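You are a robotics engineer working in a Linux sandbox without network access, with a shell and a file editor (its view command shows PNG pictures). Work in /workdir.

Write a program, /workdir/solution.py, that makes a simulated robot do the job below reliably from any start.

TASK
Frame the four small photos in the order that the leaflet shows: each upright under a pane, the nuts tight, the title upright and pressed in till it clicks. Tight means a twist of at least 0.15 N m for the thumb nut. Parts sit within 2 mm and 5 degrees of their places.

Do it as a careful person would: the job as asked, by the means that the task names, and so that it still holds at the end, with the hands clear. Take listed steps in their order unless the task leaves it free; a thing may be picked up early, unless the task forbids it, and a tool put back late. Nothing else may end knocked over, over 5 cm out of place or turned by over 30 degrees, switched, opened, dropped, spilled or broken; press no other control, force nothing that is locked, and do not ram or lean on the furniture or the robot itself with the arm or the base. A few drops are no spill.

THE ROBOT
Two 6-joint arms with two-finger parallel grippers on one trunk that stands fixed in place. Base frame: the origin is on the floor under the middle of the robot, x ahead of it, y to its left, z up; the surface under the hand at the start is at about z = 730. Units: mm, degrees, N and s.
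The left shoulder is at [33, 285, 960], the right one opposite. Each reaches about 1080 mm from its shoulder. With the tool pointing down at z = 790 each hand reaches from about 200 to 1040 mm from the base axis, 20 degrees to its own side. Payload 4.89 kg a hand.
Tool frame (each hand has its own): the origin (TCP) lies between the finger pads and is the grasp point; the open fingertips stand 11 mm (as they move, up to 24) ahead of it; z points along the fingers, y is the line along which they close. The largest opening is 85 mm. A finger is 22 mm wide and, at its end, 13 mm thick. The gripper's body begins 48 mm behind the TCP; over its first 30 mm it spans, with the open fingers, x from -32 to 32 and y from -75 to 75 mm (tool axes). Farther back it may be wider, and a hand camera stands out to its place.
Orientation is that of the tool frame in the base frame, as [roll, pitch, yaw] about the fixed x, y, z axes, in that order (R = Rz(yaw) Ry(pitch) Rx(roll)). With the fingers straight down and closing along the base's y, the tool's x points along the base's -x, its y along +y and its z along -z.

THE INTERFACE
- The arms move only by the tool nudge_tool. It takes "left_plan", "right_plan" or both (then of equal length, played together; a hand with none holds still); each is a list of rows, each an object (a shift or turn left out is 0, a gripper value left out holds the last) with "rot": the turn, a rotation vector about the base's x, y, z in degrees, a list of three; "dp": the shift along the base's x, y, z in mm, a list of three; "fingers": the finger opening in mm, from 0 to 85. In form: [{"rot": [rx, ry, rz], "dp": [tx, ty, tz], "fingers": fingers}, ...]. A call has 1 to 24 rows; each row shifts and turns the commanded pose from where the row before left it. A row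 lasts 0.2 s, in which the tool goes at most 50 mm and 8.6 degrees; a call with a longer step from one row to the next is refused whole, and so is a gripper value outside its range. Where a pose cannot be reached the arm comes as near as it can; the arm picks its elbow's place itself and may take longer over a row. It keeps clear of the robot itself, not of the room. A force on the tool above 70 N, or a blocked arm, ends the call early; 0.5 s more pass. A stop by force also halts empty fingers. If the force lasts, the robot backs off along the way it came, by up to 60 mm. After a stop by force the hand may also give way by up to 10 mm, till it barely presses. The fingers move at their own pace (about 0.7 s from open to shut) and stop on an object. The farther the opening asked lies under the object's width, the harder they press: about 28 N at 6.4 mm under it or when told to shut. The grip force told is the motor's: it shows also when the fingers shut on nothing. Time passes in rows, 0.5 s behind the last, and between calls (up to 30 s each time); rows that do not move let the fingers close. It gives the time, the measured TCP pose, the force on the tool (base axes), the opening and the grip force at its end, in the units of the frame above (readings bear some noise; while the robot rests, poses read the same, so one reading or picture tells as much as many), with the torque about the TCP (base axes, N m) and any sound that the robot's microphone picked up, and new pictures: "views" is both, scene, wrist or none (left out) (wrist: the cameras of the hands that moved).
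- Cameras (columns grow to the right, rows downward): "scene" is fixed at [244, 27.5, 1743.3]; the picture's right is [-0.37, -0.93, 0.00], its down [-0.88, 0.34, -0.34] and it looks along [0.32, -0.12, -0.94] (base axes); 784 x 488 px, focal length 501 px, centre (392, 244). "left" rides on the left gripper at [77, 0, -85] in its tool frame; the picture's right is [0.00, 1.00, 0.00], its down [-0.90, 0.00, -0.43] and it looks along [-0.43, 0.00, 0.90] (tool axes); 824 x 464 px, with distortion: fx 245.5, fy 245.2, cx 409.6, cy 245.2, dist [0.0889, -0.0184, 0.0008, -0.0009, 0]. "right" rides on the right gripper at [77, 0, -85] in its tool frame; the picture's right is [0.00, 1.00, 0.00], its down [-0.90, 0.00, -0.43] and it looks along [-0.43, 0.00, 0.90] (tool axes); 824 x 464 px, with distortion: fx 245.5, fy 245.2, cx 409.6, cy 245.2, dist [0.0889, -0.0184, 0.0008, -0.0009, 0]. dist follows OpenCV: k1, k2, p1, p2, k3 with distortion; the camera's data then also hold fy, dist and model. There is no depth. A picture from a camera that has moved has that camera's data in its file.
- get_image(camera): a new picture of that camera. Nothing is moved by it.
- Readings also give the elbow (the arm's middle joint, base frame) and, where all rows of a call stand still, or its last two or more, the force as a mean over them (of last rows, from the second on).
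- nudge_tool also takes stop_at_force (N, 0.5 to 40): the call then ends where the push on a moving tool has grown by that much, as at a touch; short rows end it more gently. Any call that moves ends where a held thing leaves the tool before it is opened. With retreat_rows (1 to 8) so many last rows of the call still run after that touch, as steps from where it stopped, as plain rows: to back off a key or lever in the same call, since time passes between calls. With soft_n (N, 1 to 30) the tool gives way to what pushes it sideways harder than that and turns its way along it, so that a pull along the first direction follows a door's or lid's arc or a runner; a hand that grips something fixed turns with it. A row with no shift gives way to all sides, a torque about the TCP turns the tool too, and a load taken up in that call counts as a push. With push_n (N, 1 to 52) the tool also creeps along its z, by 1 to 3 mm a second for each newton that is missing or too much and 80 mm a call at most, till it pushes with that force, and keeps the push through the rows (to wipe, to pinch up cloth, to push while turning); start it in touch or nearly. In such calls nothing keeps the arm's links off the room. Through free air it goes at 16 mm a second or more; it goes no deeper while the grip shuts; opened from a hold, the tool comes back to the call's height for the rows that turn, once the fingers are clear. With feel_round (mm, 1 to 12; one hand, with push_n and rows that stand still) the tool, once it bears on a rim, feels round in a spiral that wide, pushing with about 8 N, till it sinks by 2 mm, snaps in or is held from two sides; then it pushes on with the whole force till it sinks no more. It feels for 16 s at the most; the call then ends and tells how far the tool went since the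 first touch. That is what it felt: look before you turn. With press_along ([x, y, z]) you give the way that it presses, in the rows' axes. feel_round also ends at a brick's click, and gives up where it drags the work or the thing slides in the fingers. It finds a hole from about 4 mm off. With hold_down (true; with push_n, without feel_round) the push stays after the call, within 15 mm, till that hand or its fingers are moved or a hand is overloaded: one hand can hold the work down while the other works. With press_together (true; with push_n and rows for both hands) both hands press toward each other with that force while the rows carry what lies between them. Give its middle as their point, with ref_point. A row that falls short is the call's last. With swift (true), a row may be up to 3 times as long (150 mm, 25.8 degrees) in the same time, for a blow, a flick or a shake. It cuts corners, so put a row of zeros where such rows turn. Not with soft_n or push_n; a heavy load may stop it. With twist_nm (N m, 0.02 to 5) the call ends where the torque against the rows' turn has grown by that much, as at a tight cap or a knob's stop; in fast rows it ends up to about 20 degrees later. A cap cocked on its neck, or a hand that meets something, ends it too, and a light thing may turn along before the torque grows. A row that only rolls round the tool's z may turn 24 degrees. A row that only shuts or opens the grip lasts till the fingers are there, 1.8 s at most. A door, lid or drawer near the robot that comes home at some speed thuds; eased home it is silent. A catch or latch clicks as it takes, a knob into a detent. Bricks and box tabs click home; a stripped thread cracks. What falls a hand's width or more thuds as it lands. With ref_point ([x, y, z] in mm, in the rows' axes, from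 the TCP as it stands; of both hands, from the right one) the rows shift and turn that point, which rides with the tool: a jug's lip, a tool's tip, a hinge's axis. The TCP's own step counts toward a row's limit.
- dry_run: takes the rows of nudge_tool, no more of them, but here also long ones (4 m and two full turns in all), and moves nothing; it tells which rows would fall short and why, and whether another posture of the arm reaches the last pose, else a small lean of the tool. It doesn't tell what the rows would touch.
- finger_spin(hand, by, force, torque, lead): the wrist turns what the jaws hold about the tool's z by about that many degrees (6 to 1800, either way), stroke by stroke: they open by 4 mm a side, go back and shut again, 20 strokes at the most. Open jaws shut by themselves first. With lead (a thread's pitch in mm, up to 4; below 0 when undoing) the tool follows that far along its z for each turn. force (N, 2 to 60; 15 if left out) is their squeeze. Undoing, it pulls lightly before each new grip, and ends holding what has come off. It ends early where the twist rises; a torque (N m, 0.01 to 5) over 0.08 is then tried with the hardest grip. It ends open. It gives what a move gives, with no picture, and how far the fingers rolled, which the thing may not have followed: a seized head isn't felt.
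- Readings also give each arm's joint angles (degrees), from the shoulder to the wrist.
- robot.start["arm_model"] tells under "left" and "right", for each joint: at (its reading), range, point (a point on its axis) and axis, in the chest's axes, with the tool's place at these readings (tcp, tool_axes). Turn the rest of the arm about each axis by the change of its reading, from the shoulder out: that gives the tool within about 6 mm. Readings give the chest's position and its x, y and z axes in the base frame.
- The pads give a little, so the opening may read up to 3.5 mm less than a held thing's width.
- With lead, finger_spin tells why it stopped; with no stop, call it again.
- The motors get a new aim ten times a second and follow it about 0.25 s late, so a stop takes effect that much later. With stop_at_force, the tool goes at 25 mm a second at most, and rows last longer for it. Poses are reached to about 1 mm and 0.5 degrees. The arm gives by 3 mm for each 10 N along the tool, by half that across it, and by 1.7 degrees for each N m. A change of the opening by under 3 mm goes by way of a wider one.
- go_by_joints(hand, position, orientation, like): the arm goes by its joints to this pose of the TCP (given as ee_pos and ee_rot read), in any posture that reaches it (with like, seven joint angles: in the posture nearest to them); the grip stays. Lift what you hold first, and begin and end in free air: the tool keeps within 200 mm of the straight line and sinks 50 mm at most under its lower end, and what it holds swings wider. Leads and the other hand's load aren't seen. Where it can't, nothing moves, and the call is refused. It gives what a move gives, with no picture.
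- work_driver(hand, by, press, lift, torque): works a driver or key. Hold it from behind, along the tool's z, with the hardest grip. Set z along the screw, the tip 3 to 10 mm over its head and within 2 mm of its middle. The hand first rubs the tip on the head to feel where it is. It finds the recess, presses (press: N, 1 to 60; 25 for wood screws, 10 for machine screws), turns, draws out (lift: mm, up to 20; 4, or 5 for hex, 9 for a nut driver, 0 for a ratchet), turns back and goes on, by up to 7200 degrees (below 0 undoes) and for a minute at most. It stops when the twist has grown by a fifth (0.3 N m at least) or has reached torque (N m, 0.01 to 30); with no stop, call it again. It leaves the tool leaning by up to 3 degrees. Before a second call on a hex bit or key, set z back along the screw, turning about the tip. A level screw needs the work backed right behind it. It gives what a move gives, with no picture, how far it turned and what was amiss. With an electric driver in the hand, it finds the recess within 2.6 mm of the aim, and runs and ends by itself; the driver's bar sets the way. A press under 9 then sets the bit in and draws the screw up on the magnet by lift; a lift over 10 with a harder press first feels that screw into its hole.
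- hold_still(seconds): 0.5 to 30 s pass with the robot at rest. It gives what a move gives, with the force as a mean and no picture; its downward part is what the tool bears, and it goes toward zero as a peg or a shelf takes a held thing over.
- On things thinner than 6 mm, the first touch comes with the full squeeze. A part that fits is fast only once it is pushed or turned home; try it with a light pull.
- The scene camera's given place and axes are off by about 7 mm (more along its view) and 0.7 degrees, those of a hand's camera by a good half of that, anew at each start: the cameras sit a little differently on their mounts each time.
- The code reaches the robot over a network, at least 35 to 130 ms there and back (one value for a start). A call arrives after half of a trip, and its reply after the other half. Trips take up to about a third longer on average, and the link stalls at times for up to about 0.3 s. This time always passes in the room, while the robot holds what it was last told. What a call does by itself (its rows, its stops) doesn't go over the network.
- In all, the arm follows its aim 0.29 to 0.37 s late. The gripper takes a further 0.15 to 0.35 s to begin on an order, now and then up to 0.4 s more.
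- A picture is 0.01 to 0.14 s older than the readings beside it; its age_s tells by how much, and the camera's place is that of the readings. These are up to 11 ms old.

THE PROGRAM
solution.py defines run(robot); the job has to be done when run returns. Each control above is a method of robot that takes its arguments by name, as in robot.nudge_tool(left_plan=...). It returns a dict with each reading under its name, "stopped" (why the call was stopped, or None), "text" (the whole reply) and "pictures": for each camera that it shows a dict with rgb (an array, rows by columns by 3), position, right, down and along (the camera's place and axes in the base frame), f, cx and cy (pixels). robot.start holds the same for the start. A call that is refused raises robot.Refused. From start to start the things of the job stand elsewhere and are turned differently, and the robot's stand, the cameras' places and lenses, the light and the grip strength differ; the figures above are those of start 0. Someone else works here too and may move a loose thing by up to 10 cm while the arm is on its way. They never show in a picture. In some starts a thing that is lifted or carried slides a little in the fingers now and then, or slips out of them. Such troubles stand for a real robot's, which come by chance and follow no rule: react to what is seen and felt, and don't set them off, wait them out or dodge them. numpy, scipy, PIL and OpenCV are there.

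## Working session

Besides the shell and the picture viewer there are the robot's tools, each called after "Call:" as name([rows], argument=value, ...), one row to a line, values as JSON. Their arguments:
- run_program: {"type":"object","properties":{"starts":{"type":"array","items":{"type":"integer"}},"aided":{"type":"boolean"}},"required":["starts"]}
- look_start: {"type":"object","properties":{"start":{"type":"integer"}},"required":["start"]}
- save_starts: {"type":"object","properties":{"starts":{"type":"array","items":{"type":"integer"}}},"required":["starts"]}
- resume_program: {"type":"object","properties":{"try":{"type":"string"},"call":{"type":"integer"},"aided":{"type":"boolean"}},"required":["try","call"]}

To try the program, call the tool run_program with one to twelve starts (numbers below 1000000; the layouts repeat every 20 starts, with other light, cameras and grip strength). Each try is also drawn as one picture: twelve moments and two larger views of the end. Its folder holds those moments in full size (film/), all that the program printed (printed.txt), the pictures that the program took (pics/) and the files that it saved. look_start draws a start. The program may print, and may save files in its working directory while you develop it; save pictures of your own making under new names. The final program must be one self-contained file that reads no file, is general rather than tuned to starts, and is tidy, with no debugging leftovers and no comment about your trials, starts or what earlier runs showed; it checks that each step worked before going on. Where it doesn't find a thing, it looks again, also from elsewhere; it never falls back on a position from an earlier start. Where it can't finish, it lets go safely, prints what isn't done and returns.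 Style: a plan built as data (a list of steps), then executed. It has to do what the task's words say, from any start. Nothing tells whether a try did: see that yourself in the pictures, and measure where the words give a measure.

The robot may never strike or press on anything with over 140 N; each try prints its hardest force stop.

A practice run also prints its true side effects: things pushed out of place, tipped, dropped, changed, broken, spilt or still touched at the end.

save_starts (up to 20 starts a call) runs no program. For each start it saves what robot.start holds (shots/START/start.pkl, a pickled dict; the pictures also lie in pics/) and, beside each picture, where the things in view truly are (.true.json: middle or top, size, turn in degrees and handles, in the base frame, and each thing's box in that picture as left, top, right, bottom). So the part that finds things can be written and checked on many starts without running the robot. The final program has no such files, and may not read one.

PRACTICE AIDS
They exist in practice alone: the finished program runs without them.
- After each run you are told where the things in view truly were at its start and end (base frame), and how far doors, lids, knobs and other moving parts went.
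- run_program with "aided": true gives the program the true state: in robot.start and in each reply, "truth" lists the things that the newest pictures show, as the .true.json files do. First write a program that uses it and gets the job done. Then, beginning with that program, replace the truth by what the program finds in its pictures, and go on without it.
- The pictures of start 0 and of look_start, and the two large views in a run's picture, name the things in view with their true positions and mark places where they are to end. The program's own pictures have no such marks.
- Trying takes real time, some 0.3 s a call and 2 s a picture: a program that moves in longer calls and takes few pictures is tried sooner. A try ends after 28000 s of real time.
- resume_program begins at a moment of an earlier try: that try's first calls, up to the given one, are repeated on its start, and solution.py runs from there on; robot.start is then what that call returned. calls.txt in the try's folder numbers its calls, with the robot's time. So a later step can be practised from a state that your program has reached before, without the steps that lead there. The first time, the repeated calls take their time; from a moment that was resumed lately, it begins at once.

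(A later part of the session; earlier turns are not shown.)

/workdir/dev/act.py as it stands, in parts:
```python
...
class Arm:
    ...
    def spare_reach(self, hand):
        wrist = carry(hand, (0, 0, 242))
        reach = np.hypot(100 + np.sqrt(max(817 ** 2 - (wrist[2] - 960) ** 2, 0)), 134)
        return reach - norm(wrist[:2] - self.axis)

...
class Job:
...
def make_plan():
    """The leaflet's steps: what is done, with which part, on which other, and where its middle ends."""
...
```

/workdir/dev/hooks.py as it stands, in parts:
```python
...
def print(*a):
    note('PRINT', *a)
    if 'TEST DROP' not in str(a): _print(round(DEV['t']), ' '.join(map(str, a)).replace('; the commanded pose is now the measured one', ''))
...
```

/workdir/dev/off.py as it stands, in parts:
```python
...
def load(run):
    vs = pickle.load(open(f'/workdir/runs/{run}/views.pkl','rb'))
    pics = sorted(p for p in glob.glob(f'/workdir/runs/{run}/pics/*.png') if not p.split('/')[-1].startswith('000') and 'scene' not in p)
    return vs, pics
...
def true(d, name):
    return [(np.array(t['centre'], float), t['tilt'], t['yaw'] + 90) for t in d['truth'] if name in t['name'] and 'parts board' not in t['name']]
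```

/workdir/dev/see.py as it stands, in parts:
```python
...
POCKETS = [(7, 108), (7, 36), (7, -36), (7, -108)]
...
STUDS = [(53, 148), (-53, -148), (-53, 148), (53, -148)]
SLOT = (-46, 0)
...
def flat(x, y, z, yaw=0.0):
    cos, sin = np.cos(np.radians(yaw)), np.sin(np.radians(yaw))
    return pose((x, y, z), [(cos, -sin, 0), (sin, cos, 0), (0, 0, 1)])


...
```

```bash
cd /workdir; grep -v '      \. \|fit inspect\|look ' runs/015_start105/notes.txt | awk '$1>=960 && $1<=1200' | cut -c1-200
```

```text
 974.3   set down [ 714.7 -135.1  745.6] y-90.2 t0.4
 977.8     fit grounded title [ 715.  -134.8  744.9] y-90.4 t0.0 moved [0.4 0.4 0. ] agree 0.96 sight 1.0 err [ 1.   0.2 -0.1] yaw -0.4 truetilt 0
 977.8   inspect title right True [ 715.  -134.8  744.9] y-90.4 t0.0
 986.6   took title right held [ -0.6   0.  -24.3] y-90.0 t0.1 direct True cost 118.22
 990.8 PRINT title: TEST DROP
 996.4     fit grounded front [867.5 -85.9 761.9] y-171.9 t0.0 moved [-0.  -0.2 -0. ] agree 0.89 sight 0.97 err [-0.5  0.1 -0.1] yaw 0.1 truetilt 0
 996.4   inspect front right True [867.5 -85.9 761.9] y-171.9 t0.0
1000.5   search title [ 714.2 -134.1  744.7] y-90.4 t1.5 err [ 0.2  0.9 -0.3] yaw -0.4 truetilt 0
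1006.7     fit grounded title [ 714.8 -134.1  744.9] y-90.5 t0.0 moved [ 0.1  0.2 -0. ] agree 0.98 sight 1.0 err [ 0.8  0.9 -0.1] yaw -0.5 truetilt 0
1006.7   inspect title right True [ 714.8 -134.1  744.9] y-90.5 t0.0
1015.3   took title right held [  0.3   0.  -24.7] y-90.0 t0.0 direct True cost 118.23
1028.8   set down [ 714.7 -135.1  745.6] y-90.2 t0.4
1032.4     fit grounded title [ 714.6 -135.   744.9] y-90.9 t0.0 moved [-0.4 -0.1 -0. ] agree 0.95 sight 1.0 err [ 0.6 -0.  -0.1] yaw 0.1 truetilt 0
1032.4   inspect title right True [ 714.6 -135.   744.9] y-90.9 t0.0
1041.3   took title right held [  0.3   0.  -25.3] y-90.0 t0.2 direct True cost 118.27
1055.5   set down [ 714.7 -135.1  745.6] y-90.2 t0.4
1059.1     fit grounded title [ 715.2 -134.6  744.9] y-90.5 t0.0 moved [ 0.1  0.1 -0. ] agree 0.97 sight 1.0 err [ 1.2  0.4 -0.1] yaw -0.5 truetilt 0
1059.1   inspect title right True [ 715.2 -134.6  744.9] y-90.5 t0.0
1067.6   took title right held [  0.3   0.  -25. ] y-90.0 t0.1 direct True cost 118.24
1081.0   set down [ 714.7 -135.1  745.6] y-90.2 t0.4
1084.5     fit grounded title [ 713.8 -134.7  744.9] y-90.7 t0.0 moved [0.4 0.3 0. ] agree 0.96 sight 1.0 err [ 0.8  0.3 -0.1] yaw -0.7 truetilt 0
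1084.5   inspect title right True [ 713.8 -134.7  744.9] y-90.7 t0.0
1093.3   took title right held [ -0.1   0.  -25.4] y-90.0 t0.0 direct True cost 118.25
1106.9   set down [ 714.7 -135.1  745.6] y-90.2 t0.4
1110.5     fit grounded title [ 715.4 -134.8  744.9] y-90.6 t0.0 moved [ 0.1  0.1 -0. ] agree 0.96 sight 1.0 err [ 0.4  0.2 -0.1] yaw -0.6 truetilt 0
1110.5   inspect title right True [ 715.4 -134.8  744.9] y-90.6 t0.0
1119.3   took title right held [  0.3   0.  -24.4] y-90.0 t0.1 direct True cost 118.24
1132.6   set down [ 714.7 -135.1  745.6] y-90.2 t0.4
1132.6 PRINT title: the title could not be brought to its place
1136.0     fit grounded front [867.7 -86.  761.9] y-171.9 t0.0 moved [-0.  -0.1 -0. ] agree 0.88 sight 0.97 err [-0.3  0.  -0.1] yaw 0.1 truetilt 0
1136.0   inspect front right True [867.7 -86.  761.9] y-171.9 t0.0
1140.1     fit grounded title [ 714.  -134.1  744.9] y-91.0 t0.0 moved [-0.2 -0.1 -0. ] agree 0.94 sight 1.0 err [ 0.   0.9 -0.1] yaw -0.0 truetilt 0
1140.1   inspect title right True [ 714.  -134.1  744.9] y-91.0 t0.0
1148.7   took title right held [  0.2   0.  -24.8] y-90.0 t0.1 direct True cost 118.29
1162.1   set down [ 714.7 -135.1  745.6] y-90.2 t0.4
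1165.6     fit grounded title [ 715.1 -134.5  744.9] y-90.6 t0.0 moved [ 0.   0.1 -0. ] agree 0.97 sight 1.0 err [ 1.1  0.5 -0.1] yaw -0.6 truetilt 0
1165.6   inspect title right True [ 715.1 -134.5  744.9] y-90.6 t0.0
1174.2   took title right held [ -0.5   0.  -24.8] y-90.0 t0.1 direct True cost 118.25
1187.8   set down [ 714.7 -135.1  745.6] y-90.2 t0.4
1191.4     fit grounded title [ 714.8 -133.9  744.9] y-90.8 t0.0 moved [0.6 0.5 0. ] agree 0.95 sight 1.0 err [ 0.8  1.1 -0.1] yaw 0.2 truetilt 0
1191.4   inspect title right True [ 714.8 -133.9  744.9] y-90.8 t0.0
```

```bash
cd /workdir; grep -v 'fit inspect\|look ' runs/015_start112/notes.txt | awk '$1>=640 && $1<=782' | cut -c1-230
```

```text
 640.6       . 351 r nudge_ 14 [-34.9 110.6  82.1] [85]  -> [721.3 -52.9 890.5] [-179.8    0.2  180. ] F [ 0.3 -0.3 -0.3] w 84.9   
 642.0       . 353 r nudge_ 3 [  0.2  40.2 -29.8] [85]  -> [722.8 -13.3 861.7] [-179.7    0.2  179.9] F [0.3 0.6 0.6] w 84.9   
 642.0     fit grounded front [706.9 -12.1 761.1] y-1.6 t0.0 moved [0.1 0.  0. ] agree 0.86 sight 0.98 err [-0.1 -0.1 -0.9] yaw -0.6 truetilt 0
 642.0   inspect front right True [706.9 -12.1 761.1] y-1.6 t0.0
 642.0 STEP title
 645.2       . 355 r nudge_ 9 [  21.8 -314.3  -38.6] [85]  -> [ 742.  -326.8  823.3] [-179.9   -0.1  119.5] F [-0.3 -0.3  0.5] w 84.9   
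 646.7       . 357 r nudge_ 3 [ 41.5  28.9 -13.7] [85]  -> [ 785.9 -298.5  808.3] [-179.8    0.   119.5] F [-0.6 -0.1 -0.4] w 84.9   
 646.7     fit grounded title [ 786.3 -299.2  744. ] y29.2 t0.0 moved [-0.5 -0.1 -0. ] agree 0.99 sight 1.0 err [ 1.3 -1.2 -1. ] yaw 0.2 truetilt 0
 646.7   inspect title right True [ 786.3 -299.2  744. ] y29.2 t0.0
 648.2       . 359 r nudge_ 2 [ 1.1 -1.2  0.1] []  -> [ 787.5 -300.1  807.8] [-179.8   -0.1  119. ] F [ 0.9 -0.2  0. ] w 84.9   
 649.9       . 360 r nudge_ 1 [0 0 0] [27.0]  -> [ 787.5 -300.1  807.8] [-179.8   -0.1  119. ] F [ 0.1 -0.2  0.2] w 26.4   
 651.8       . 361 r nudge_ 6 [ -0.2   0.2 -29.6] [] {'stop_at_force': 6} -> [ 785.2 -299.9  777.6] [-179.8   -0.1  119. ] F [0.6 0.1 0.4] w 26.4   
 653.7       . 362 r nudge_ 6 [  0.   0. -10.] [] {'stop_at_force': 5} -> [ 786.4 -299.6  769.4] [-179.8   -0.1  119. ] F [0.7 0.1 0. ] w 26.4   
 655.2       . 363 r nudge_ 1 [0 0 0] [6]  -> [ 786.4 -299.6  769.4] [-179.8   -0.1  119. ] F [-0.1 -0.3  1.1] w 15.9   
 655.2   took title right held [ -0.4   0.  -25.4] y90.0 t0.1 direct True cost 35.73
 656.6       . 364 r nudge_ 4 [0. 0. 6.] []  -> [ 786.6 -300.3  775.5] [-179.8   -0.1  119. ] F [ 0.1 -0.6 -0.2] w 15.9   
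 659.6       . 366 r nudge_ 4 [ 0.   0.  40.2] [22]  -> [ 785.9 -300.6  815.2] [-179.8   -0.1  119. ] F [ 0.2 -0.8  0. ] w 23.6 TEST DROP  
 659.6 PRINT title: TEST DROP
 660.5       . 367 r nudge_ 1 [0 0 0] [23]  -> [ 785.9 -300.6  815.2] [-179.8   -0.1  119. ] F [-0.2  0.8  0.3] w 23.6   
 663.0       . 368 r nudge_ 9 [-64.  248.5  75.9] [85]  -> [720.4 -51.2 892.5] [-179.8    0.2 -179.7] F [ 0.5 -1.1  0. ] w 85.3   
 664.4       . 370 r nudge_ 3 [  0.8  39.5 -30.7] [85]  -> [723.4 -12.5 862.5] [-179.8    0.2 -179.8] F [ 0.1 -0.4  0. ] w 85.3   
 664.4     fit grounded front [706.9 -11.8 761.1] y-1.6 t0.0 moved [0.1 0.  0. ] agree 0.87 sight 0.98 err [-0.1  0.2 -0.9] yaw -0.6 truetilt 0
 664.4   inspect front right True [706.9 -11.8 761.1] y-1.6 t0.0
 667.6       . 372 r nudge_ 10 [  84.1 -327.    17.8] [85]  -> [ 807.3 -337.   880.9] [-179.7   -0.1 -179.7] F [-0.4  1.2 -0.7] w 85.3   
 669.0       . 374 r nudge_ 3 [-0.4 79.4 -1. ] [85]  -> [ 806.9 -257.9  880.4] [-179.6   -0.1 -179.7] F [-0.9 -0.4  0.3] w 85.3   
 669.0   search title [ 784.  -297.8  745.6] y27.9 t1.5 err [-0.   0.2  0.6] yaw -0.1 truetilt 0
 674.1       . 376 r nudge_ 9 [-64.3 -66.6 -53.4] [85]  -> [ 743.2 -324.7  823.7] [-179.9   -0.1  118.2] F [-0.2 -0.2  0.3] w 85.3   
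 675.5       . 378 r nudge_ 3 [ 41.6  27.6 -16.2] [85]  -> [ 784.9 -297.3  806.8] [-179.8   -0.1  118.3] F [-0.1  0.7 -0.3] w 85.3   
 675.5     fit grounded title [ 785.  -299.3  744. ] y27.6 t0.0 moved [ 0.2 -0.5  0. ] agree 0.99 sight 1.0 err [ 1.  -1.3 -1. ] yaw -0.4 truetilt 0
 675.5   inspect title right True [ 785.  -299.3  744. ] y27.6 t0.0
 677.1       . 380 r nudge_ 2 [ 0.9 -1.6  0.4] []  -> [ 785.6 -298.9  807. ] [-179.9   -0.1  117.8] F [-0.1 -0.1 -0.1] w 85.3   
 678.8       . 381 r nudge_ 1 [0 0 0] [27.0]  -> [ 785.5 -298.8  807.1] [-179.9    0.   117.8] F [ 0.7 -0.5  0. ] w 27.5   
 680.6       . 382 r nudge_ 6 [ -0.1  -0.1 -29.4] [] {'stop_at_force': 6} -> [ 784.  -298.2  777.7] [-179.8    0.   117.8] F [-0.4 -1.1 -0.1] w 27.5   
 682.5       . 383 r nudge_ 6 [  0.   0. -10.] [] {'stop_at_force': 5} -> [ 784.2 -298.4  768.1] [-179.8    0.   117.8] F [ 0.6 -0.1  0.3] w 27.5   
 684.0       . 384 r nudge_ 1 [0 0 0] [6]  -> [ 784.2 -298.4  768.1] [-179.8    0.   117.8] F [ 0.4 -0.3  0.1] w 16.1   
 684.0   took title right held [  1.2   0.  -24.1] y90.0 t0.0 direct True cost 35.89
 687.1       . 386 r nudge_ 4 [0. 0. 6.] [22]  -> [ 783.6 -297.5  773.8] [-179.9    0.   117.8] F [-0.1  0.1 -0.3] w 39.5 TEST DROP  
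 687.1 PRINT title: TEST DROP
 688.0       . 387 r nudge_ 1 [0 0 0] [23]  -> [ 783.6 -297.5  773.8] [-179.9    0.   117.8] F [-0.1 -0.2 -0.5] w 23.7   
 689.3       . 388 r nudge_ 3 [ 0.   0.  35.2] []  -> [ 784.2 -297.2  809.9] [-179.9    0.   117.8] F [ 0.7  0.6 -0.5] w 23.7   
 691.8       . 389 r nudge_ 9 [-62.  245.5  81.6] [85]  -> [722.6 -53.  891.9] [-179.8    0.2 -179.9] F [-0.3  0.6  0.5] w 84.7   
 693.2       . 391 r nudge_ 3 [ -0.2  40.4 -30.3] [85]  -> [722.3 -12.5 860.4] [-179.8    0.2  180. ] F [-0.7 -0.1  0.5] w 84.7   
 693.2     fit grounded front [707.  -12.2 761.1] y-1.6 t0.0 moved [ 0.1 -0.   0. ] agree 0.87 sight 0.98 err [-0.  -0.2 -0.9] yaw -0.6 truetilt 0
 693.2   inspect front right True [707.  -12.2 761.1] y-1.6 t0.0
 696.5       . 393 r nudge_ 10 [  83.  -325.6   18.4] [85]  -> [ 803.8 -339.4  877.7] [-179.8   -0.1 -179.9] F [-0.8  0.5  0.2] w 84.7   
 698.1       . 395 r nudge_ 4 [-0.  80.4 -0.3] [85]  -> [ 805.8 -256.7  879.8] [-179.7   -0.1 -179.9] F [-0.6  0.4  0.4] w 84.7   
 698.1   search title [ 783.9 -298.   744.8] y27.8 t1.1 err [-0.1 -0.  -0.2] yaw -0.2 truetilt 0
 703.2       . 397 r nudge_ 9 [-63.  -68.4 -54.2] [85]  -> [ 742.4 -326.4  825.8] [179.9   0.  118. ] F [ 0.2 -0.1  0.2] w 84.7   
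 704.6       . 399 r nudge_ 3 [ 41.8  27.8 -15.9] [85]  -> [ 785.2 -297.3  809.8] [-180.    0.  118.] F [-0.4  0.  -0.8] w 84.7   
 704.6     fit grounded title [ 784.7 -299.2  744. ] y27.7 t0.0 moved [-0.1 -0.3  0. ] agree 0.99 sight 1.0 err [ 0.7 -1.2 -1. ] yaw -0.3 truetilt 0
 704.6   inspect title right True [ 784.7 -299.2  744. ] y27.7 t0.0
 706.1       . 401 r nudge_ 2 [ 0.6 -1.3 -0.2] []  -> [ 785.5 -298.3  808.9] [-180.    0.  118.] F [-0.2 -0.2  0.1] w 84.7   
 707.6       . 402 r nudge_ 1 [0 0 0] [27.0]  -> [ 785.6 -298.3  808.9] [180.    0.  117.7] F [0.1 0.5 0.4] w 27.1   
 709.5       . 403 r nudge_ 6 [ -0.2  -0.2 -29.8] [] {'stop_at_force': 6} -> [ 784.  -299.   778.4] [180.    0.  117.7] F [ 0.4 -1.1 -0.5] w 27.1   
 711.4       . 404 r nudge_ 6 [  0.   0. -10.] [] {'stop_at_force': 5} -> [ 785.1 -300.   768.5] [180.    0.  117.7] F [0.2 0.5 0.1] w 27.1   
 712.9       . 405 r nudge_ 1 [0 0 0] [6]  -> [ 784.9 -300.   767.6] [180.    0.  117.7] F [-1.  -0.5 -0.6] w 16.1   
 712.9   took title right held [ -0.8   0.  -23.6] y90.0 t0.0 direct True cost 35.88
 714.4       . 406 r nudge_ 4 [0. 0. 6.] []  -> [ 785.2 -299.9  773.7] [180.    0.  117.7] F [-0.5 -0.4 -0.5] w 16.1   
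 715.7       . 407 r nudge_ 3 [ 0.   0.  38.7] []  -> [ 785.2 -298.5  813.1] [180.    0.  117.7] F [ 0.7  0.2 -0.4] w 16.1   
 718.2       . 408 r nudge_ 9 [-123.9  287.4    0.1] []  -> [660.2 -13.9 814.3] [-179.9    0.    88.5] F [0.4 0.  0.9] w 16.1   
 718.2     fit check_seat title [660.3 -14.3 789.7] y-1.9 t0.6 moved [ 0.1 -1.3 -1. ] agree 0.98 sight 0.44 err [ 0.3 -2.3 -2.3] yaw -0.9 truetilt 0
 718.2     fit check_seat title [660.3 -13.9 790.7] y-2.0 t0.1 moved [ 0.1 -0.8 -0. ] agree 0.88 sight 0.44 err [ 0.3 -1.9 -1.3] yaw -1.0 truetilt 0
 718.2   seat True [ -0.8   0.  -23.6] y90.0 t0.0
 718.2     fit track front [706.7 -13.5 761.1] y-1.5 t0.0 moved [-0.3 -1.3  0. ] agree 0.82 sight 0.46 err [-0.3 -1.5 -0.9] yaw -0.5 truetilt 0
 718.2   fetched; home hand [660.7 -12.9 790.6] y-91.6 t0.0
 719.5       . 410 r nudge_ 2 [ -0.1  -0.8 -15.1] []  -> [660.1 -13.  797.9] [-179.9    0.1   88.5] F [0.6 0.  0.5] w 16.1   
 721.3       . 411 r nudge_ 8 [ 0.1  0.  -7.9] [] {'stop_at_force': 3} -> [660.9 -12.7 793.5] [-179.9    0.1   88.5] F [-0.6 -0.2  0.6] w 16.1 stopped in r  
 723.8       . 412 r nudge_ 3 [0 0 0] [] {'push_n': 10, 'feel_round': 2} -> [660.8 -12.5 791.9] [180.    0.1  88.5] F [ 0.2 -0.1  3. ] w 16.1 stopped in row 3 (right hand): it sank and bears again, or is held from two sides; the c
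 725.1       . 413 r nudge_ 3 [0 0 0] [] {'push_n': 25} -> [660.6 -12.6 791. ] [180.    0.   88.5] F [-6.  -3.7 24.1] w 16.1   
 725.1 PRINT title: the title does not click in
 726.4       . 414 r nudge_ 3 [ 0.   0.  22.6] []  -> [661.2 -11.5 801.3] [-179.9    0.1   88.5] F [-0.9 -0.4 -0.2] w 16.1   
 726.4 PRINT While setting the title down: the arm fell short
 727.5       . 415 r nudge_ 1 [0 0 0] [23]  -> [661.2 -11.5 801.3] [-179.9    0.1   88.5] F [ 0.  -0.2  0.5] w 23.0   
 728.6       . 416 r nudge_ 2 [0.  0.  7.7] []  -> [661.4 -12.2 809.3] [-179.9    0.1   88.5] F [ 0.5  0.8 -0.5] w 23.0   
 731.9       . 417 r nudge_ 13 [ 60.4 -41.5  81.9] [85]  -> [721.1 -54.2 892.1] [ 179.7    0.  -179.9] F [-0.4 -0.4 -0.2] w 85.3   
 733.3       . 419 r nudge_ 3 [  0.2  40.3 -30.3] [85]  -> [722.1 -13.4 862.3] [ 179.7    0.  -179.9] F [ 0.1 -1.   0.9] w 85.3   
 733.3     fit grounded front [707.1 -11.9 761.1] y-1.6 t0.0 moved [ 0. -0.  0.] agree 0.87 sight 0.98 err [ 0.1  0.1 -0.9] yaw -0.6 truetilt 0
 733.3   inspect front right True [707.1 -11.9 761.1] y-1.6 t0.0
 735.1       . 421 r nudge_ 3 [-39.7 -36.3  16.6] [85]  -> [680.8 -49.4 878.6] [-179.7   -0.3 -179.9] F [-0.7  0.8  0.2] w 85.3   
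 736.5       . 423 r nudge_ 3 [-0.  79.9 -0.7] [85]  -> [679.2  30.4 877.5] [-179.6   -0.3 -179.9] F [0.3 0.3 0.6] w 85.3   
 736.5   search title [660.7 -10.4 768.4] y-2.0 t3.6 err [-0.3  0.6 -0.6] yaw -1.0 truetilt 0
 742.6       . 425 r nudge_ 12 [-70.4 -34.  -29. ] [85]  -> [611.5  -4.7 847.3] [179.9   0.  -91.9] F [ 0.3 -0.5  0.2] w 85.3   
 744.0       . 427 r nudge_ 3 [ 49.7  -6.6 -24.8] [85]  -> [660.6 -11.9 823.8] [179.9   0.  -92. ] F [-0.5 -0.5 -0.3] w 85.3   
 744.0     fit grounded title [660.5  -9.3 767.1] y-1.5 t0.0 moved [0.5 0.7 0. ] agree 0.97 sight 1.0 err [-0.5  1.7 -1.9] yaw -0.5 truetilt 0
 744.0   inspect title right True [660.5  -9.3 767.1] y-1.5 t0.0
 745.6       . 429 r nudge_ 2 [ -0.2   1.4 -14.4] []  -> [660.9  -9.6 809.3] [179.9   0.  -91.5] F [-0.3  0.   0.5] w 85.3   
 747.5       . 430 r nudge_ 1 [0 0 0] [27.0]  -> [660.9  -9.5 809.3] [179.9   0.  -91.5] F [ 0.3 -0.2 -0.7] w 27.3   
 748.6       . 431 r nudge_ 2 [-0.1  0.1 -6.8] [] {'stop_at_force': 6} -> [661.3 -10.3 802.2] [179.9   0.  -91.5] F [-0.3 -0.3  0.3] w 27.3   
 750.5       . 432 r nudge_ 6 [  0.   0. -10.] [] {'stop_at_force': 5} -> [660.7  -9.7 790.7] [179.9   0.  -91.5] F [ 0.1 -0.5 -0.5] w 27.3   
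 752.1       . 433 r nudge_ 1 [0 0 0] [6]  -> [660.9  -9.7 791.2] [180.    0.  -91.5] F [0.5 0.5 1.9] w 15.8   
 752.1   took title right held [  0.4   0.  -24.1] y-90.0 t0.0 direct True cost 38.09
 753.6       . 434 r nudge_ 4 [0. 0. 6.] []  -> [660.4  -9.6 798.6] [179.9   0.  -91.5] F [-0.6 -0.5  0.3] w 15.8   
 754.8       . 435 r nudge_ 2 [ 0.   0.  15.9] []  -> [660.6 -10.8 815.7] [179.9   0.  -91.5] F [0.1 0.  0.6] w 15.8   
 755.8       . 436 r nudge_ 2 [ 0.6 -1.3 -0.3] []  -> [662.4 -12.1 814.6] [179.9   0.  -91.5] F [ 0.6  0.2 -0.2] w 15.8   
 755.8     fit check_seat title [662.3 -11.2 790.6] y-2.1 t0.8 moved [-0.1  0.6  0.1] agree 0.97 sight 0.39 err [ 0.3  1.8 -2.4] yaw -0.1 truetilt 0
 755.8     fit check_seat title [662.2 -11.  790.5] y-2.2 t0.1 moved [-0.2  0.7 -0. ] agree 0.97 sight 0.39 err [ 0.2  2.  -2.5] yaw -0.2 truetilt 0
 755.8   seat True [  0.4   0.  -24.1] y-90.0 t0.0
 755.8     fit track front [706.5 -11.2 761.1] y-1.7 t0.0 moved [-0.7  0.7  0. ] agree 0.79 sight 0.46 err [-0.5  0.8 -0.9] yaw -0.7 truetilt 0
 755.8   fetched; home hand [660.7 -10.4 791.2] y88.4 t0.0
 757.1       . 438 r nudge_ 2 [ -0.7   0.8 -15.1] []  -> [660.9 -11.4 800.6] [179.9   0.  -91.5] F [-0.1 -0.8 -0.5] w 15.8   
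 759.6       . 439 r nudge_ 9 [-0.   0.2 -8.3] [] {'stop_at_force': 3} -> [660.7 -10.  793.3] [179.9   0.  -91.5] F [0.8 0.8 0.7] w 15.8 stopped in r  
 776.9       . 440 r nudge_ 3 [0 0 0] [] {'push_n': 10, 'feel_round': 2} -> [661.7 -11.2 791.3] [-179.9    0.2  -90.8] F [1.2 3.1 6.9] w 15.8   
 778.2       . 441 r nudge_ 3 [0 0 0] [] {'push_n': 25} -> [661.8 -11.3 791.2] [180.    0.2 -91.1] F [-4.8  0.3 25.4] w 15.8   
 778.2 PRINT title: the title does not click in
 779.5       . 442 r nudge_ 3 [ 0.   0.  23.1] []  -> [660.6 -12.3 803. ] [-180.     0.1  -91.7] F [-0.5  0.6  0.1] w 15.8   
 779.5 PRINT While setting the title down: the arm fell short
 780.8       . 443 r nudge_ 1 [0 0 0] [23]  -> [660.5 -12.3 803. ] [-180.     0.2  -91.6] F [-0.9 -0.7 -0.2] w 23.0   
 781.9       . 444 r nudge_ 2 [0. 0. 6.] []  -> [660.4 -12.3 808.5] [-180.     0.2  -91.6] F [0.5 0.8 0.6] w 23.0   
```

```bash
cd /workdir; grep -h -o 'HEARD.*' runs/01[45]*/notes.txt | sort | uniq -c; grep -v 'fit inspect\|look ' runs/015_start118/notes.txt | awk '($1>=150 && $1<=195)' | cut -c1-200;  grep -v 'fit inspect\|look \|      \. ' runs/015_start118/notes.txt | awk '($1>=195 && $1<=500)' | grep -v 'front' | cut -c1-200
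```

```text
      8 HEARD snap 
 150.7       . 75 l nudge_ 6 [  0.   0. -10.] [] {'stop_at_force': 5} -> [809.1 366.5 765.5] [-179.9    0.  -179.8] F [ 0.4  0.6 -0.1] w 33.2   
 152.0       . 76 l nudge_ 1 [0 0 0] [12]  -> [809.  366.5 765.6] [-179.9    0.  -179.8] F [ 0.  -0.3 -0.6] w 22.2   
 152.0   took nut 1 left held [ -0.3   0.  -21. ] y0.0 t0.0 direct True cost 18.79
 155.0       . 78 l nudge_ 3 [0. 0. 6.] [28]  -> [809.2 365.6 771. ] [-179.9    0.  -179.8] F [-0.2 -0.3 -0.3] w 30.1 TEST DROP  
 155.0 PRINT nut 1: TEST DROP
 156.6       . 79 l nudge_ 1 [0 0 0] [29]  -> [809.2 365.6 771. ] [-179.9    0.  -179.8] F [ 0.2 -0.5 -0.2] w 29.3   
 157.8       . 80 l nudge_ 3 [ 0.   0.  39.6] []  -> [808.8 366.4 810.4] [-179.9    0.  -179.8] F [-0.2  0.1  0.3] w 29.3   
 159.3       . 81 l nudge_ 4 [ 0.   0.  89.5] []  -> [808.1 365.1 900.5] [-179.9    0.  -179.8] F [-0.3 -0.3  0.5] w 29.3   
 162.4       . 82 l nudge_ 12 [-358.7  154.3   99.8] []  -> [449.8 519.6 999.5] [-179.9    0.1 -179.8] F [-0.9 -0.5  0.5] w 29.3   
 166.5       . 83 r nudge_ 17 [ 372.8  470.9 -107.5] [85]  -> [821.3 -47.9 893.1] [-179.9   -0.2 -180. ] F [-0.6  1.   0.8] w 85.3   
 167.8       . 85 r nudge_ 3 [  0.3  39.7 -30.1] [85]  -> [821.9  -8.3 862.8] [-179.9   -0.1 -180. ] F [ 0.3 -0.1  0.4] w 85.3   
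 167.8     fit grounded front [808.3  -9.2 762.6] y1.4 t0.0 moved [-0.1 -0.1 -0. ] agree 0.91 sight 0.98 err [-0.7 -0.2  0.6] yaw 0.4 truetilt 0
 167.8   inspect front right True [808.3  -9.2 762.6] y1.4 t0.0
 169.3       . 87 r nudge_ 2 [ 0.   0.  37.3] []  -> [823.3  -8.2 901.6] [-179.9   -0.1  179.9] F [ 0.1 -0.5 -0.5] w 85.3   
 173.6       . 88 r nudge_ 18 [-372.9 -511.1   99.7] []  -> [ 452.1 -519.8 1001.3] [180.   -0.1 179.9] F [0.4 0.  0.1] w 85.3   
 176.8       . 89 l nudge_ 13 [ 378.7 -193.9 -119.4] [85]  -> [828.6 326.2 882. ] [ 179.9    0.4 -178.8] F [0.  0.5 0.3] w 85.2   
 178.2       . 91 l nudge_ 3 [-1.8 79.9 -0.3] [85]  -> [825.  405.1 879.5] [ 180.     0.5 -178.7] F [-1.1 -0.4  0.1] w 85.2   
 178.2   search nut 1 [808.7 366.3 744.1] y0.0 t0.0 err [-0.3  0.3  0.1] yaw 86.0 truetilt 0
 180.0       . 93 l nudge_ 3 [-12.7  10.5 -56.2] [85]  -> [813.1 415.8 824.3] [-179.9    0.1 -179.8] F [0.1 0.2 0.6] w 85.2   
 181.4       . 95 l nudge_ 3 [ -4.9 -49.9 -13.5] [85]  -> [809.4 365.6 811.3] [ 180.     0.1 -179.8] F [-0.6 -0.4 -0.7] w 85.2   
 181.4     fit_nut [809.1 366.3 744.1] y161.3 t1.9 0.97 1.0 err [0.1 0.3 0.1] yaw -112.7 truetilt 0
 181.4     fit grounded nut [808.9 366.4 744.6] y163.3 t0.0 moved [-0.3  0.1 -0. ] agree 0.97 sight 1.0 err [-0.1  0.4  0.6] yaw -110.7 truetilt 0
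 181.4   inspect nut 1 left True [808.9 366.4 744.6] y163.3 t0.0
 184.3       . 97 l nudge_ 2 [ 0.   0.3 -0.1] []  -> [809.1 366.7 811.1] [-179.9    0.1 -179.8] F [ 0.5 -0.4  0.3] w 85.2   
 186.0       . 98 l nudge_ 1 [0 0 0] [33.0]  -> [809.1 366.6 811.2] [-179.9    0.1 -179.8] F [-1.2  0.3 -0.1] w 32.7   
 188.2       . 99 l nudge_ 8 [ -0.   -0.1 -35. ] [] {'stop_at_force': 6} -> [809.3 366.7 776.6] [-179.9    0.1 -179.8] F [-0.2  0.4  0.1] w 32.7   
 190.1       . 100 l nudge_ 6 [  0.   0. -10.] [] {'stop_at_force': 5} -> [809.1 366.5 766. ] [-179.9    0.1 -179.8] F [ 0.8  1.4 -0.3] w 32.7   
 191.4       . 101 l nudge_ 1 [0 0 0] [12]  -> [809.1 366.5 765.9] [-179.9    0.1 -179.8] F [ 0.2  0.  -0.8] w 11.7   
 191.4 PRINT nut 1: the nut 1 is not in the fingers
 192.6       . 102 l nudge_ 1 [0 0 0] [29]  -> [809.1 366.5 765.9] [-179.9    0.1 -179.8] F [1.  0.9 0.1] w 28.8   
 194.1       . 103 l nudge_ 4 [ 0.   0.  44.9] []  -> [809.6 365.7 810.4] [-179.9    0.1 -179.8] F [ 0.  -0.5 -0.1] w 28.8   
 214.7   search nut 1 [775.9 321.  744.1] y0.0 t0.0 err [-0.1  1.   0.1] yaw 75.0 truetilt 0
 219.0     fit_nut [776.6 320.  743.7] y-144.9 t3.3 0.97 1.0 err [ 0.6 -0.  -0.3] yaw -69.9 truetilt 0
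 219.0     fit grounded nut [776.1 320.  744.6] y-144.7 t0.0 moved [-0.5  0.1 -0. ] agree 0.95 sight 1.0 err [0.1 0.  0.6] yaw -69.7 truetilt 0
 219.0   inspect nut 1 left True [776.1 320.  744.6] y-144.7 t0.0
 263.2 PRINT drew out nut 1 [776.1 354.  744.6] y-144.7 t0.0
 266.2     fit_nut [776.7 352.8 743.8] y-125.8 t4.3 0.99 1.0 err [-0.3 -0.2 -0.2] yaw -49.8 truetilt 0
 266.2     fit grounded nut [776.2 352.9 744.6] y-126.3 t0.0 moved [-0.4  0.1 -0. ] agree 0.97 sight 1.0 err [-0.8 -0.1  0.6] yaw -50.3 truetilt 0
 266.2   inspect nut 1 left True [776.2 352.9 744.6] y-126.3 t0.0
 275.9   took nut 1 left held [  0.4   0.  -20.4] y0.0 t0.1 direct True cost 19.11
 280.7     fit check_seat nut [858.2 140.1 789.4] y10.8 t4.4 moved [-2.1  0.1 -0.3] agree 0.84 sight 0.67 err [-2.8  0.1  3.4] yaw 85.8 truetilt 0
 280.7     fit check_seat nut [858.  140.1 789.6] y14.0 t0.1 moved [-2.4  0.1  0. ] agree 0.83 sight 0.67 err [-3.   0.1  3.6] yaw 89.0 truetilt 0
 280.7   seat True [ -2.    0.  -20.4] y0.0 t0.1
 280.7   fetched; home hand [859.8 140.9 793. ] y1.4 t0.1
 320.2 STEP nut 2
 333.1     fit_nut [787.7 289.  744.5] y-130.0 t2.4 0.99 1.0 err [-0.3 -0.   0.5] yaw 113.0 truetilt 0
 333.1     fit grounded nut [787.6 289.  744.6] y-131.2 t0.0 moved [-0.1 -0.  -0. ] agree 0.98 sight 1.0 err [-0.4 -0.   0.6] yaw 111.8 truetilt 0
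 333.1   inspect nut 2 left True [787.6 289.  744.6] y-131.2 t0.0
 343.0   took nut 2 left held [  0.4   0.  -19.7] y0.0 t0.2 direct True cost 18.83
 348.3 PRINT nut 2: TEST DROP
 370.5   search nut 2 [788.5 290.  744.1] y0.0 t0.0 err [-0.5  1.   0.1] yaw -122.0 truetilt 0
 373.8     fit_nut [789.5 289.5 743.7] y-114.9 t2.2 0.98 1.0 err [ 0.5  0.5 -0.3] yaw 123.1 truetilt 0
 373.8     fit grounded nut [789.1 289.5 744.6] y-114.8 t0.0 moved [-0.4  0.1 -0. ] agree 0.97 sight 1.0 err [0.1 0.5 0.6] yaw 123.2 truetilt 0
 373.8   inspect nut 2 left True [789.1 289.5 744.6] y-114.8 t0.0
 383.4   took nut 2 left held [ -0.4   0.  -21. ] y0.0 t0.0 direct True cost 19.0
 390.4 PRINT nut 2: TEST DROP
 406.4   search nut 2 [764.7   5.  767.4] y0.0 t0.0 err [-0.3 -1.  -2.6] yaw -129.0 truetilt 23
 419.0     fit_nut [765.7   5.  769.8] y160.3 t22.1 0.92 1.0 err [ 0.7 -1.  -0.2] yaw 31.3 truetilt 23
 419.0   inspect nut 2 left True [765.7   5.  769.8] y160.3 t22.1
 428.1   took nut 2 left held [ -0.3   0.  -21.4] y0.0 t22.0 direct False cost 145.59
 433.0 PRINT nut 2: the nut 2 is not in the fingers
 435.6 PRINT nut 2: the arm fell short
 450.7   search nut 2 [ 676.2 -141.9  744.1] y0.0 t0.0 err [-1.8  0.1  0.1] yaw -142.0 truetilt 0
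 454.3     fit_nut [ 678.3 -141.8  743.6] y-83.1 t3.3 0.98 1.0 err [ 0.3  0.2 -0.4] yaw 134.9 truetilt 0
 454.3     fit grounded nut [ 677.8 -142.   744.6] y-79.4 t0.0 moved [-0.5 -0.2 -0. ] agree 0.97 sight 1.0 err [-0.2 -0.   0.6] yaw 138.6 truetilt 0
 454.3   inspect nut 2 right True [ 677.8 -142.   744.6] y-79.4 t0.0
 463.8   took nut 2 right held [ -0.2   0.  -21. ] y0.0 t0.2 direct True cost 18.84
 467.1 PRINT nut 2: stopped in row 4 (right hand): the held thing left the tool; the commanded pose is now the measured one
 475.7   search nut 2 [ 677.4 -140.9  744.1] y0.0 t0.0 err [-0.6  0.1  0.1] yaw -151.0 truetilt 0
 479.0     fit_nut [ 677.7 -141.2  744.2] y-104.6 t1.2 0.99 1.0 err [-0.3 -0.2  0.2] yaw 104.4 truetilt 0
 479.0     fit grounded nut [ 677.5 -141.3  744.6] y-100.8 t0.0 moved [-0.2 -0.1 -0. ] agree 0.98 sight 1.0 err [-0.5 -0.3  0.6] yaw 108.2 truetilt 0
 479.0   inspect nut 2 right True [ 677.5 -141.3  744.6] y-100.8 t0.0
 488.6   took nut 2 right held [ -1.1   0.  -20.3] y0.0 t0.2 direct True cost 18.62
 492.8     fit check_seat nut [ 754.2 -159.1  790.4] y5.2 t1.6 moved [-0.2 -0.1 -0.2] agree 0.89 sight 0.67 err [-0.8 -0.1  0.4] yaw -146.8 truetilt 0
 492.8     fit check_seat nut [ 754.  -159.2  790.6] y1.1 t0.3 moved [-0.4 -0.2 -0. ] agree 0.89 sight 0.65 err [-1.  -0.2  0.6] yaw -150.9 truetilt 0
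 492.8   seat True [ -1.1   0.  -20.3] y0.0 t0.2
 492.8   fetched; home hand [ 756.5 -159.1  792.9] y0.7 t0.2
```

```bash
cd /workdir/dev; cat > r1.py <<'E'
from off import *
import json
j = Job(R, make_plan())
for s in range(20):
    ts={}
    for f in glob.glob(f'/workdir/shots/{s}/pics/*.true.json'):
        d=json.load(open(f)); d=d if isinstance(d,list) else d.get('things',d)
        for t in d: ts[t['name']]=t
    b=[t for t in ts.values() if 'back board' in t['name']][0]
    T=flat(*b['centre'][:2],748,b['yaw']+90)
    sp=lambda pts:[round(max(arm.spare_reach(T @ flat(x, y, 80)) for arm in j.arms)) for x, y in pts]
    print(s, T[:2,3], b['yaw']+90, 'studs', sp(STUDS), 'pockets', sp(POCKETS), 'slot/mid', sp([SLOT,(0,0)]))
E
python r1.py
```

```text
0 [707. -50.] 0.0 studs [149, 285, 244, 185] pockets [172, 150, 185, 215] slot/mid [214, 174]
1 [704.  42.] -1.0 studs [183, 252, 283, 158] pockets [213, 183, 148, 180] slot/mid [212, 173]
2 [807. 100.] 0.0 studs [101, 132, 204, 37] pockets [136, 114, 86, 60] slot/mid [149, 107]
3 [769.  -9.] 2.0 studs [113, 208, 210, 108] pockets [138, 104, 110, 138] slot/mid [140, 100]
4 [707.   0.] 0.0 studs [168, 266, 266, 168] pockets [195, 161, 161, 195] slot/mid [186, 148]
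5 [893. -94.] 180.0 studs [119, -39, 16, 58] pockets [65, 44, 18, -1] slot/mid [-18, 25]
6 [691.  95.] -1.0 studs [210, 236, 313, 146] pockets [244, 218, 187, 164] slot/mid [251, 210]
7 [794. 136.] 182.0 studs [122, 126, 27, 230] pockets [90, 124, 152, 175] slot/mid [90, 132]
8 [796.  51.] 0.0 studs [100, 164, 202, 67] pockets [132, 105, 73, 92] slot/mid [137, 96]
9 [ 789. -102.] 0.0 studs [53, 222, 147, 119] pockets [75, 103, 131, 154] slot/mid [166, 124]
10 [749. -42.] 0.0 studs [114, 243, 210, 143] pockets [139, 110, 144, 173] slot/mid [174, 134]
11 [802.   7.] 1.0 studs [84, 174, 183, 74] pockets [112, 81, 74, 103] slot/mid [110, 70]
12 [705. -15.] 0.0 studs [165, 274, 261, 176] pockets [190, 155, 170, 203] slot/mid [196, 158]
13 [700. -19.] 1.0 studs [170, 278, 266, 179] pockets [194, 158, 176, 207] slot/mid [203, 164]
14 [704. -19.] -1.0 studs [161, 278, 259, 181] pockets [187, 153, 174, 207] slot/mid [199, 161]
15 [807. -50.] 0.0 studs [57, 191, 154, 89] pockets [83, 63, 95, 121] slot/mid [127, 86]
16 [658. -15.] 1.0 studs [211, 315, 305, 217] pockets [233, 195, 210, 244] slot/mid [235, 197]
17 [ 766. -104.] 1.0 studs [75, 243, 168, 139] pockets [96, 125, 153, 175] slot/mid [188, 146]
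18 [809. -10.] 1.0 studs [72, 174, 170, 73] pockets [99, 67, 75, 103] slot/mid [106, 66]
19 [ 841. -125.] -1.0 studs [-7, 179, 88, 75] pockets [33, 64, 91, 111] slot/mid [127, 85]
```

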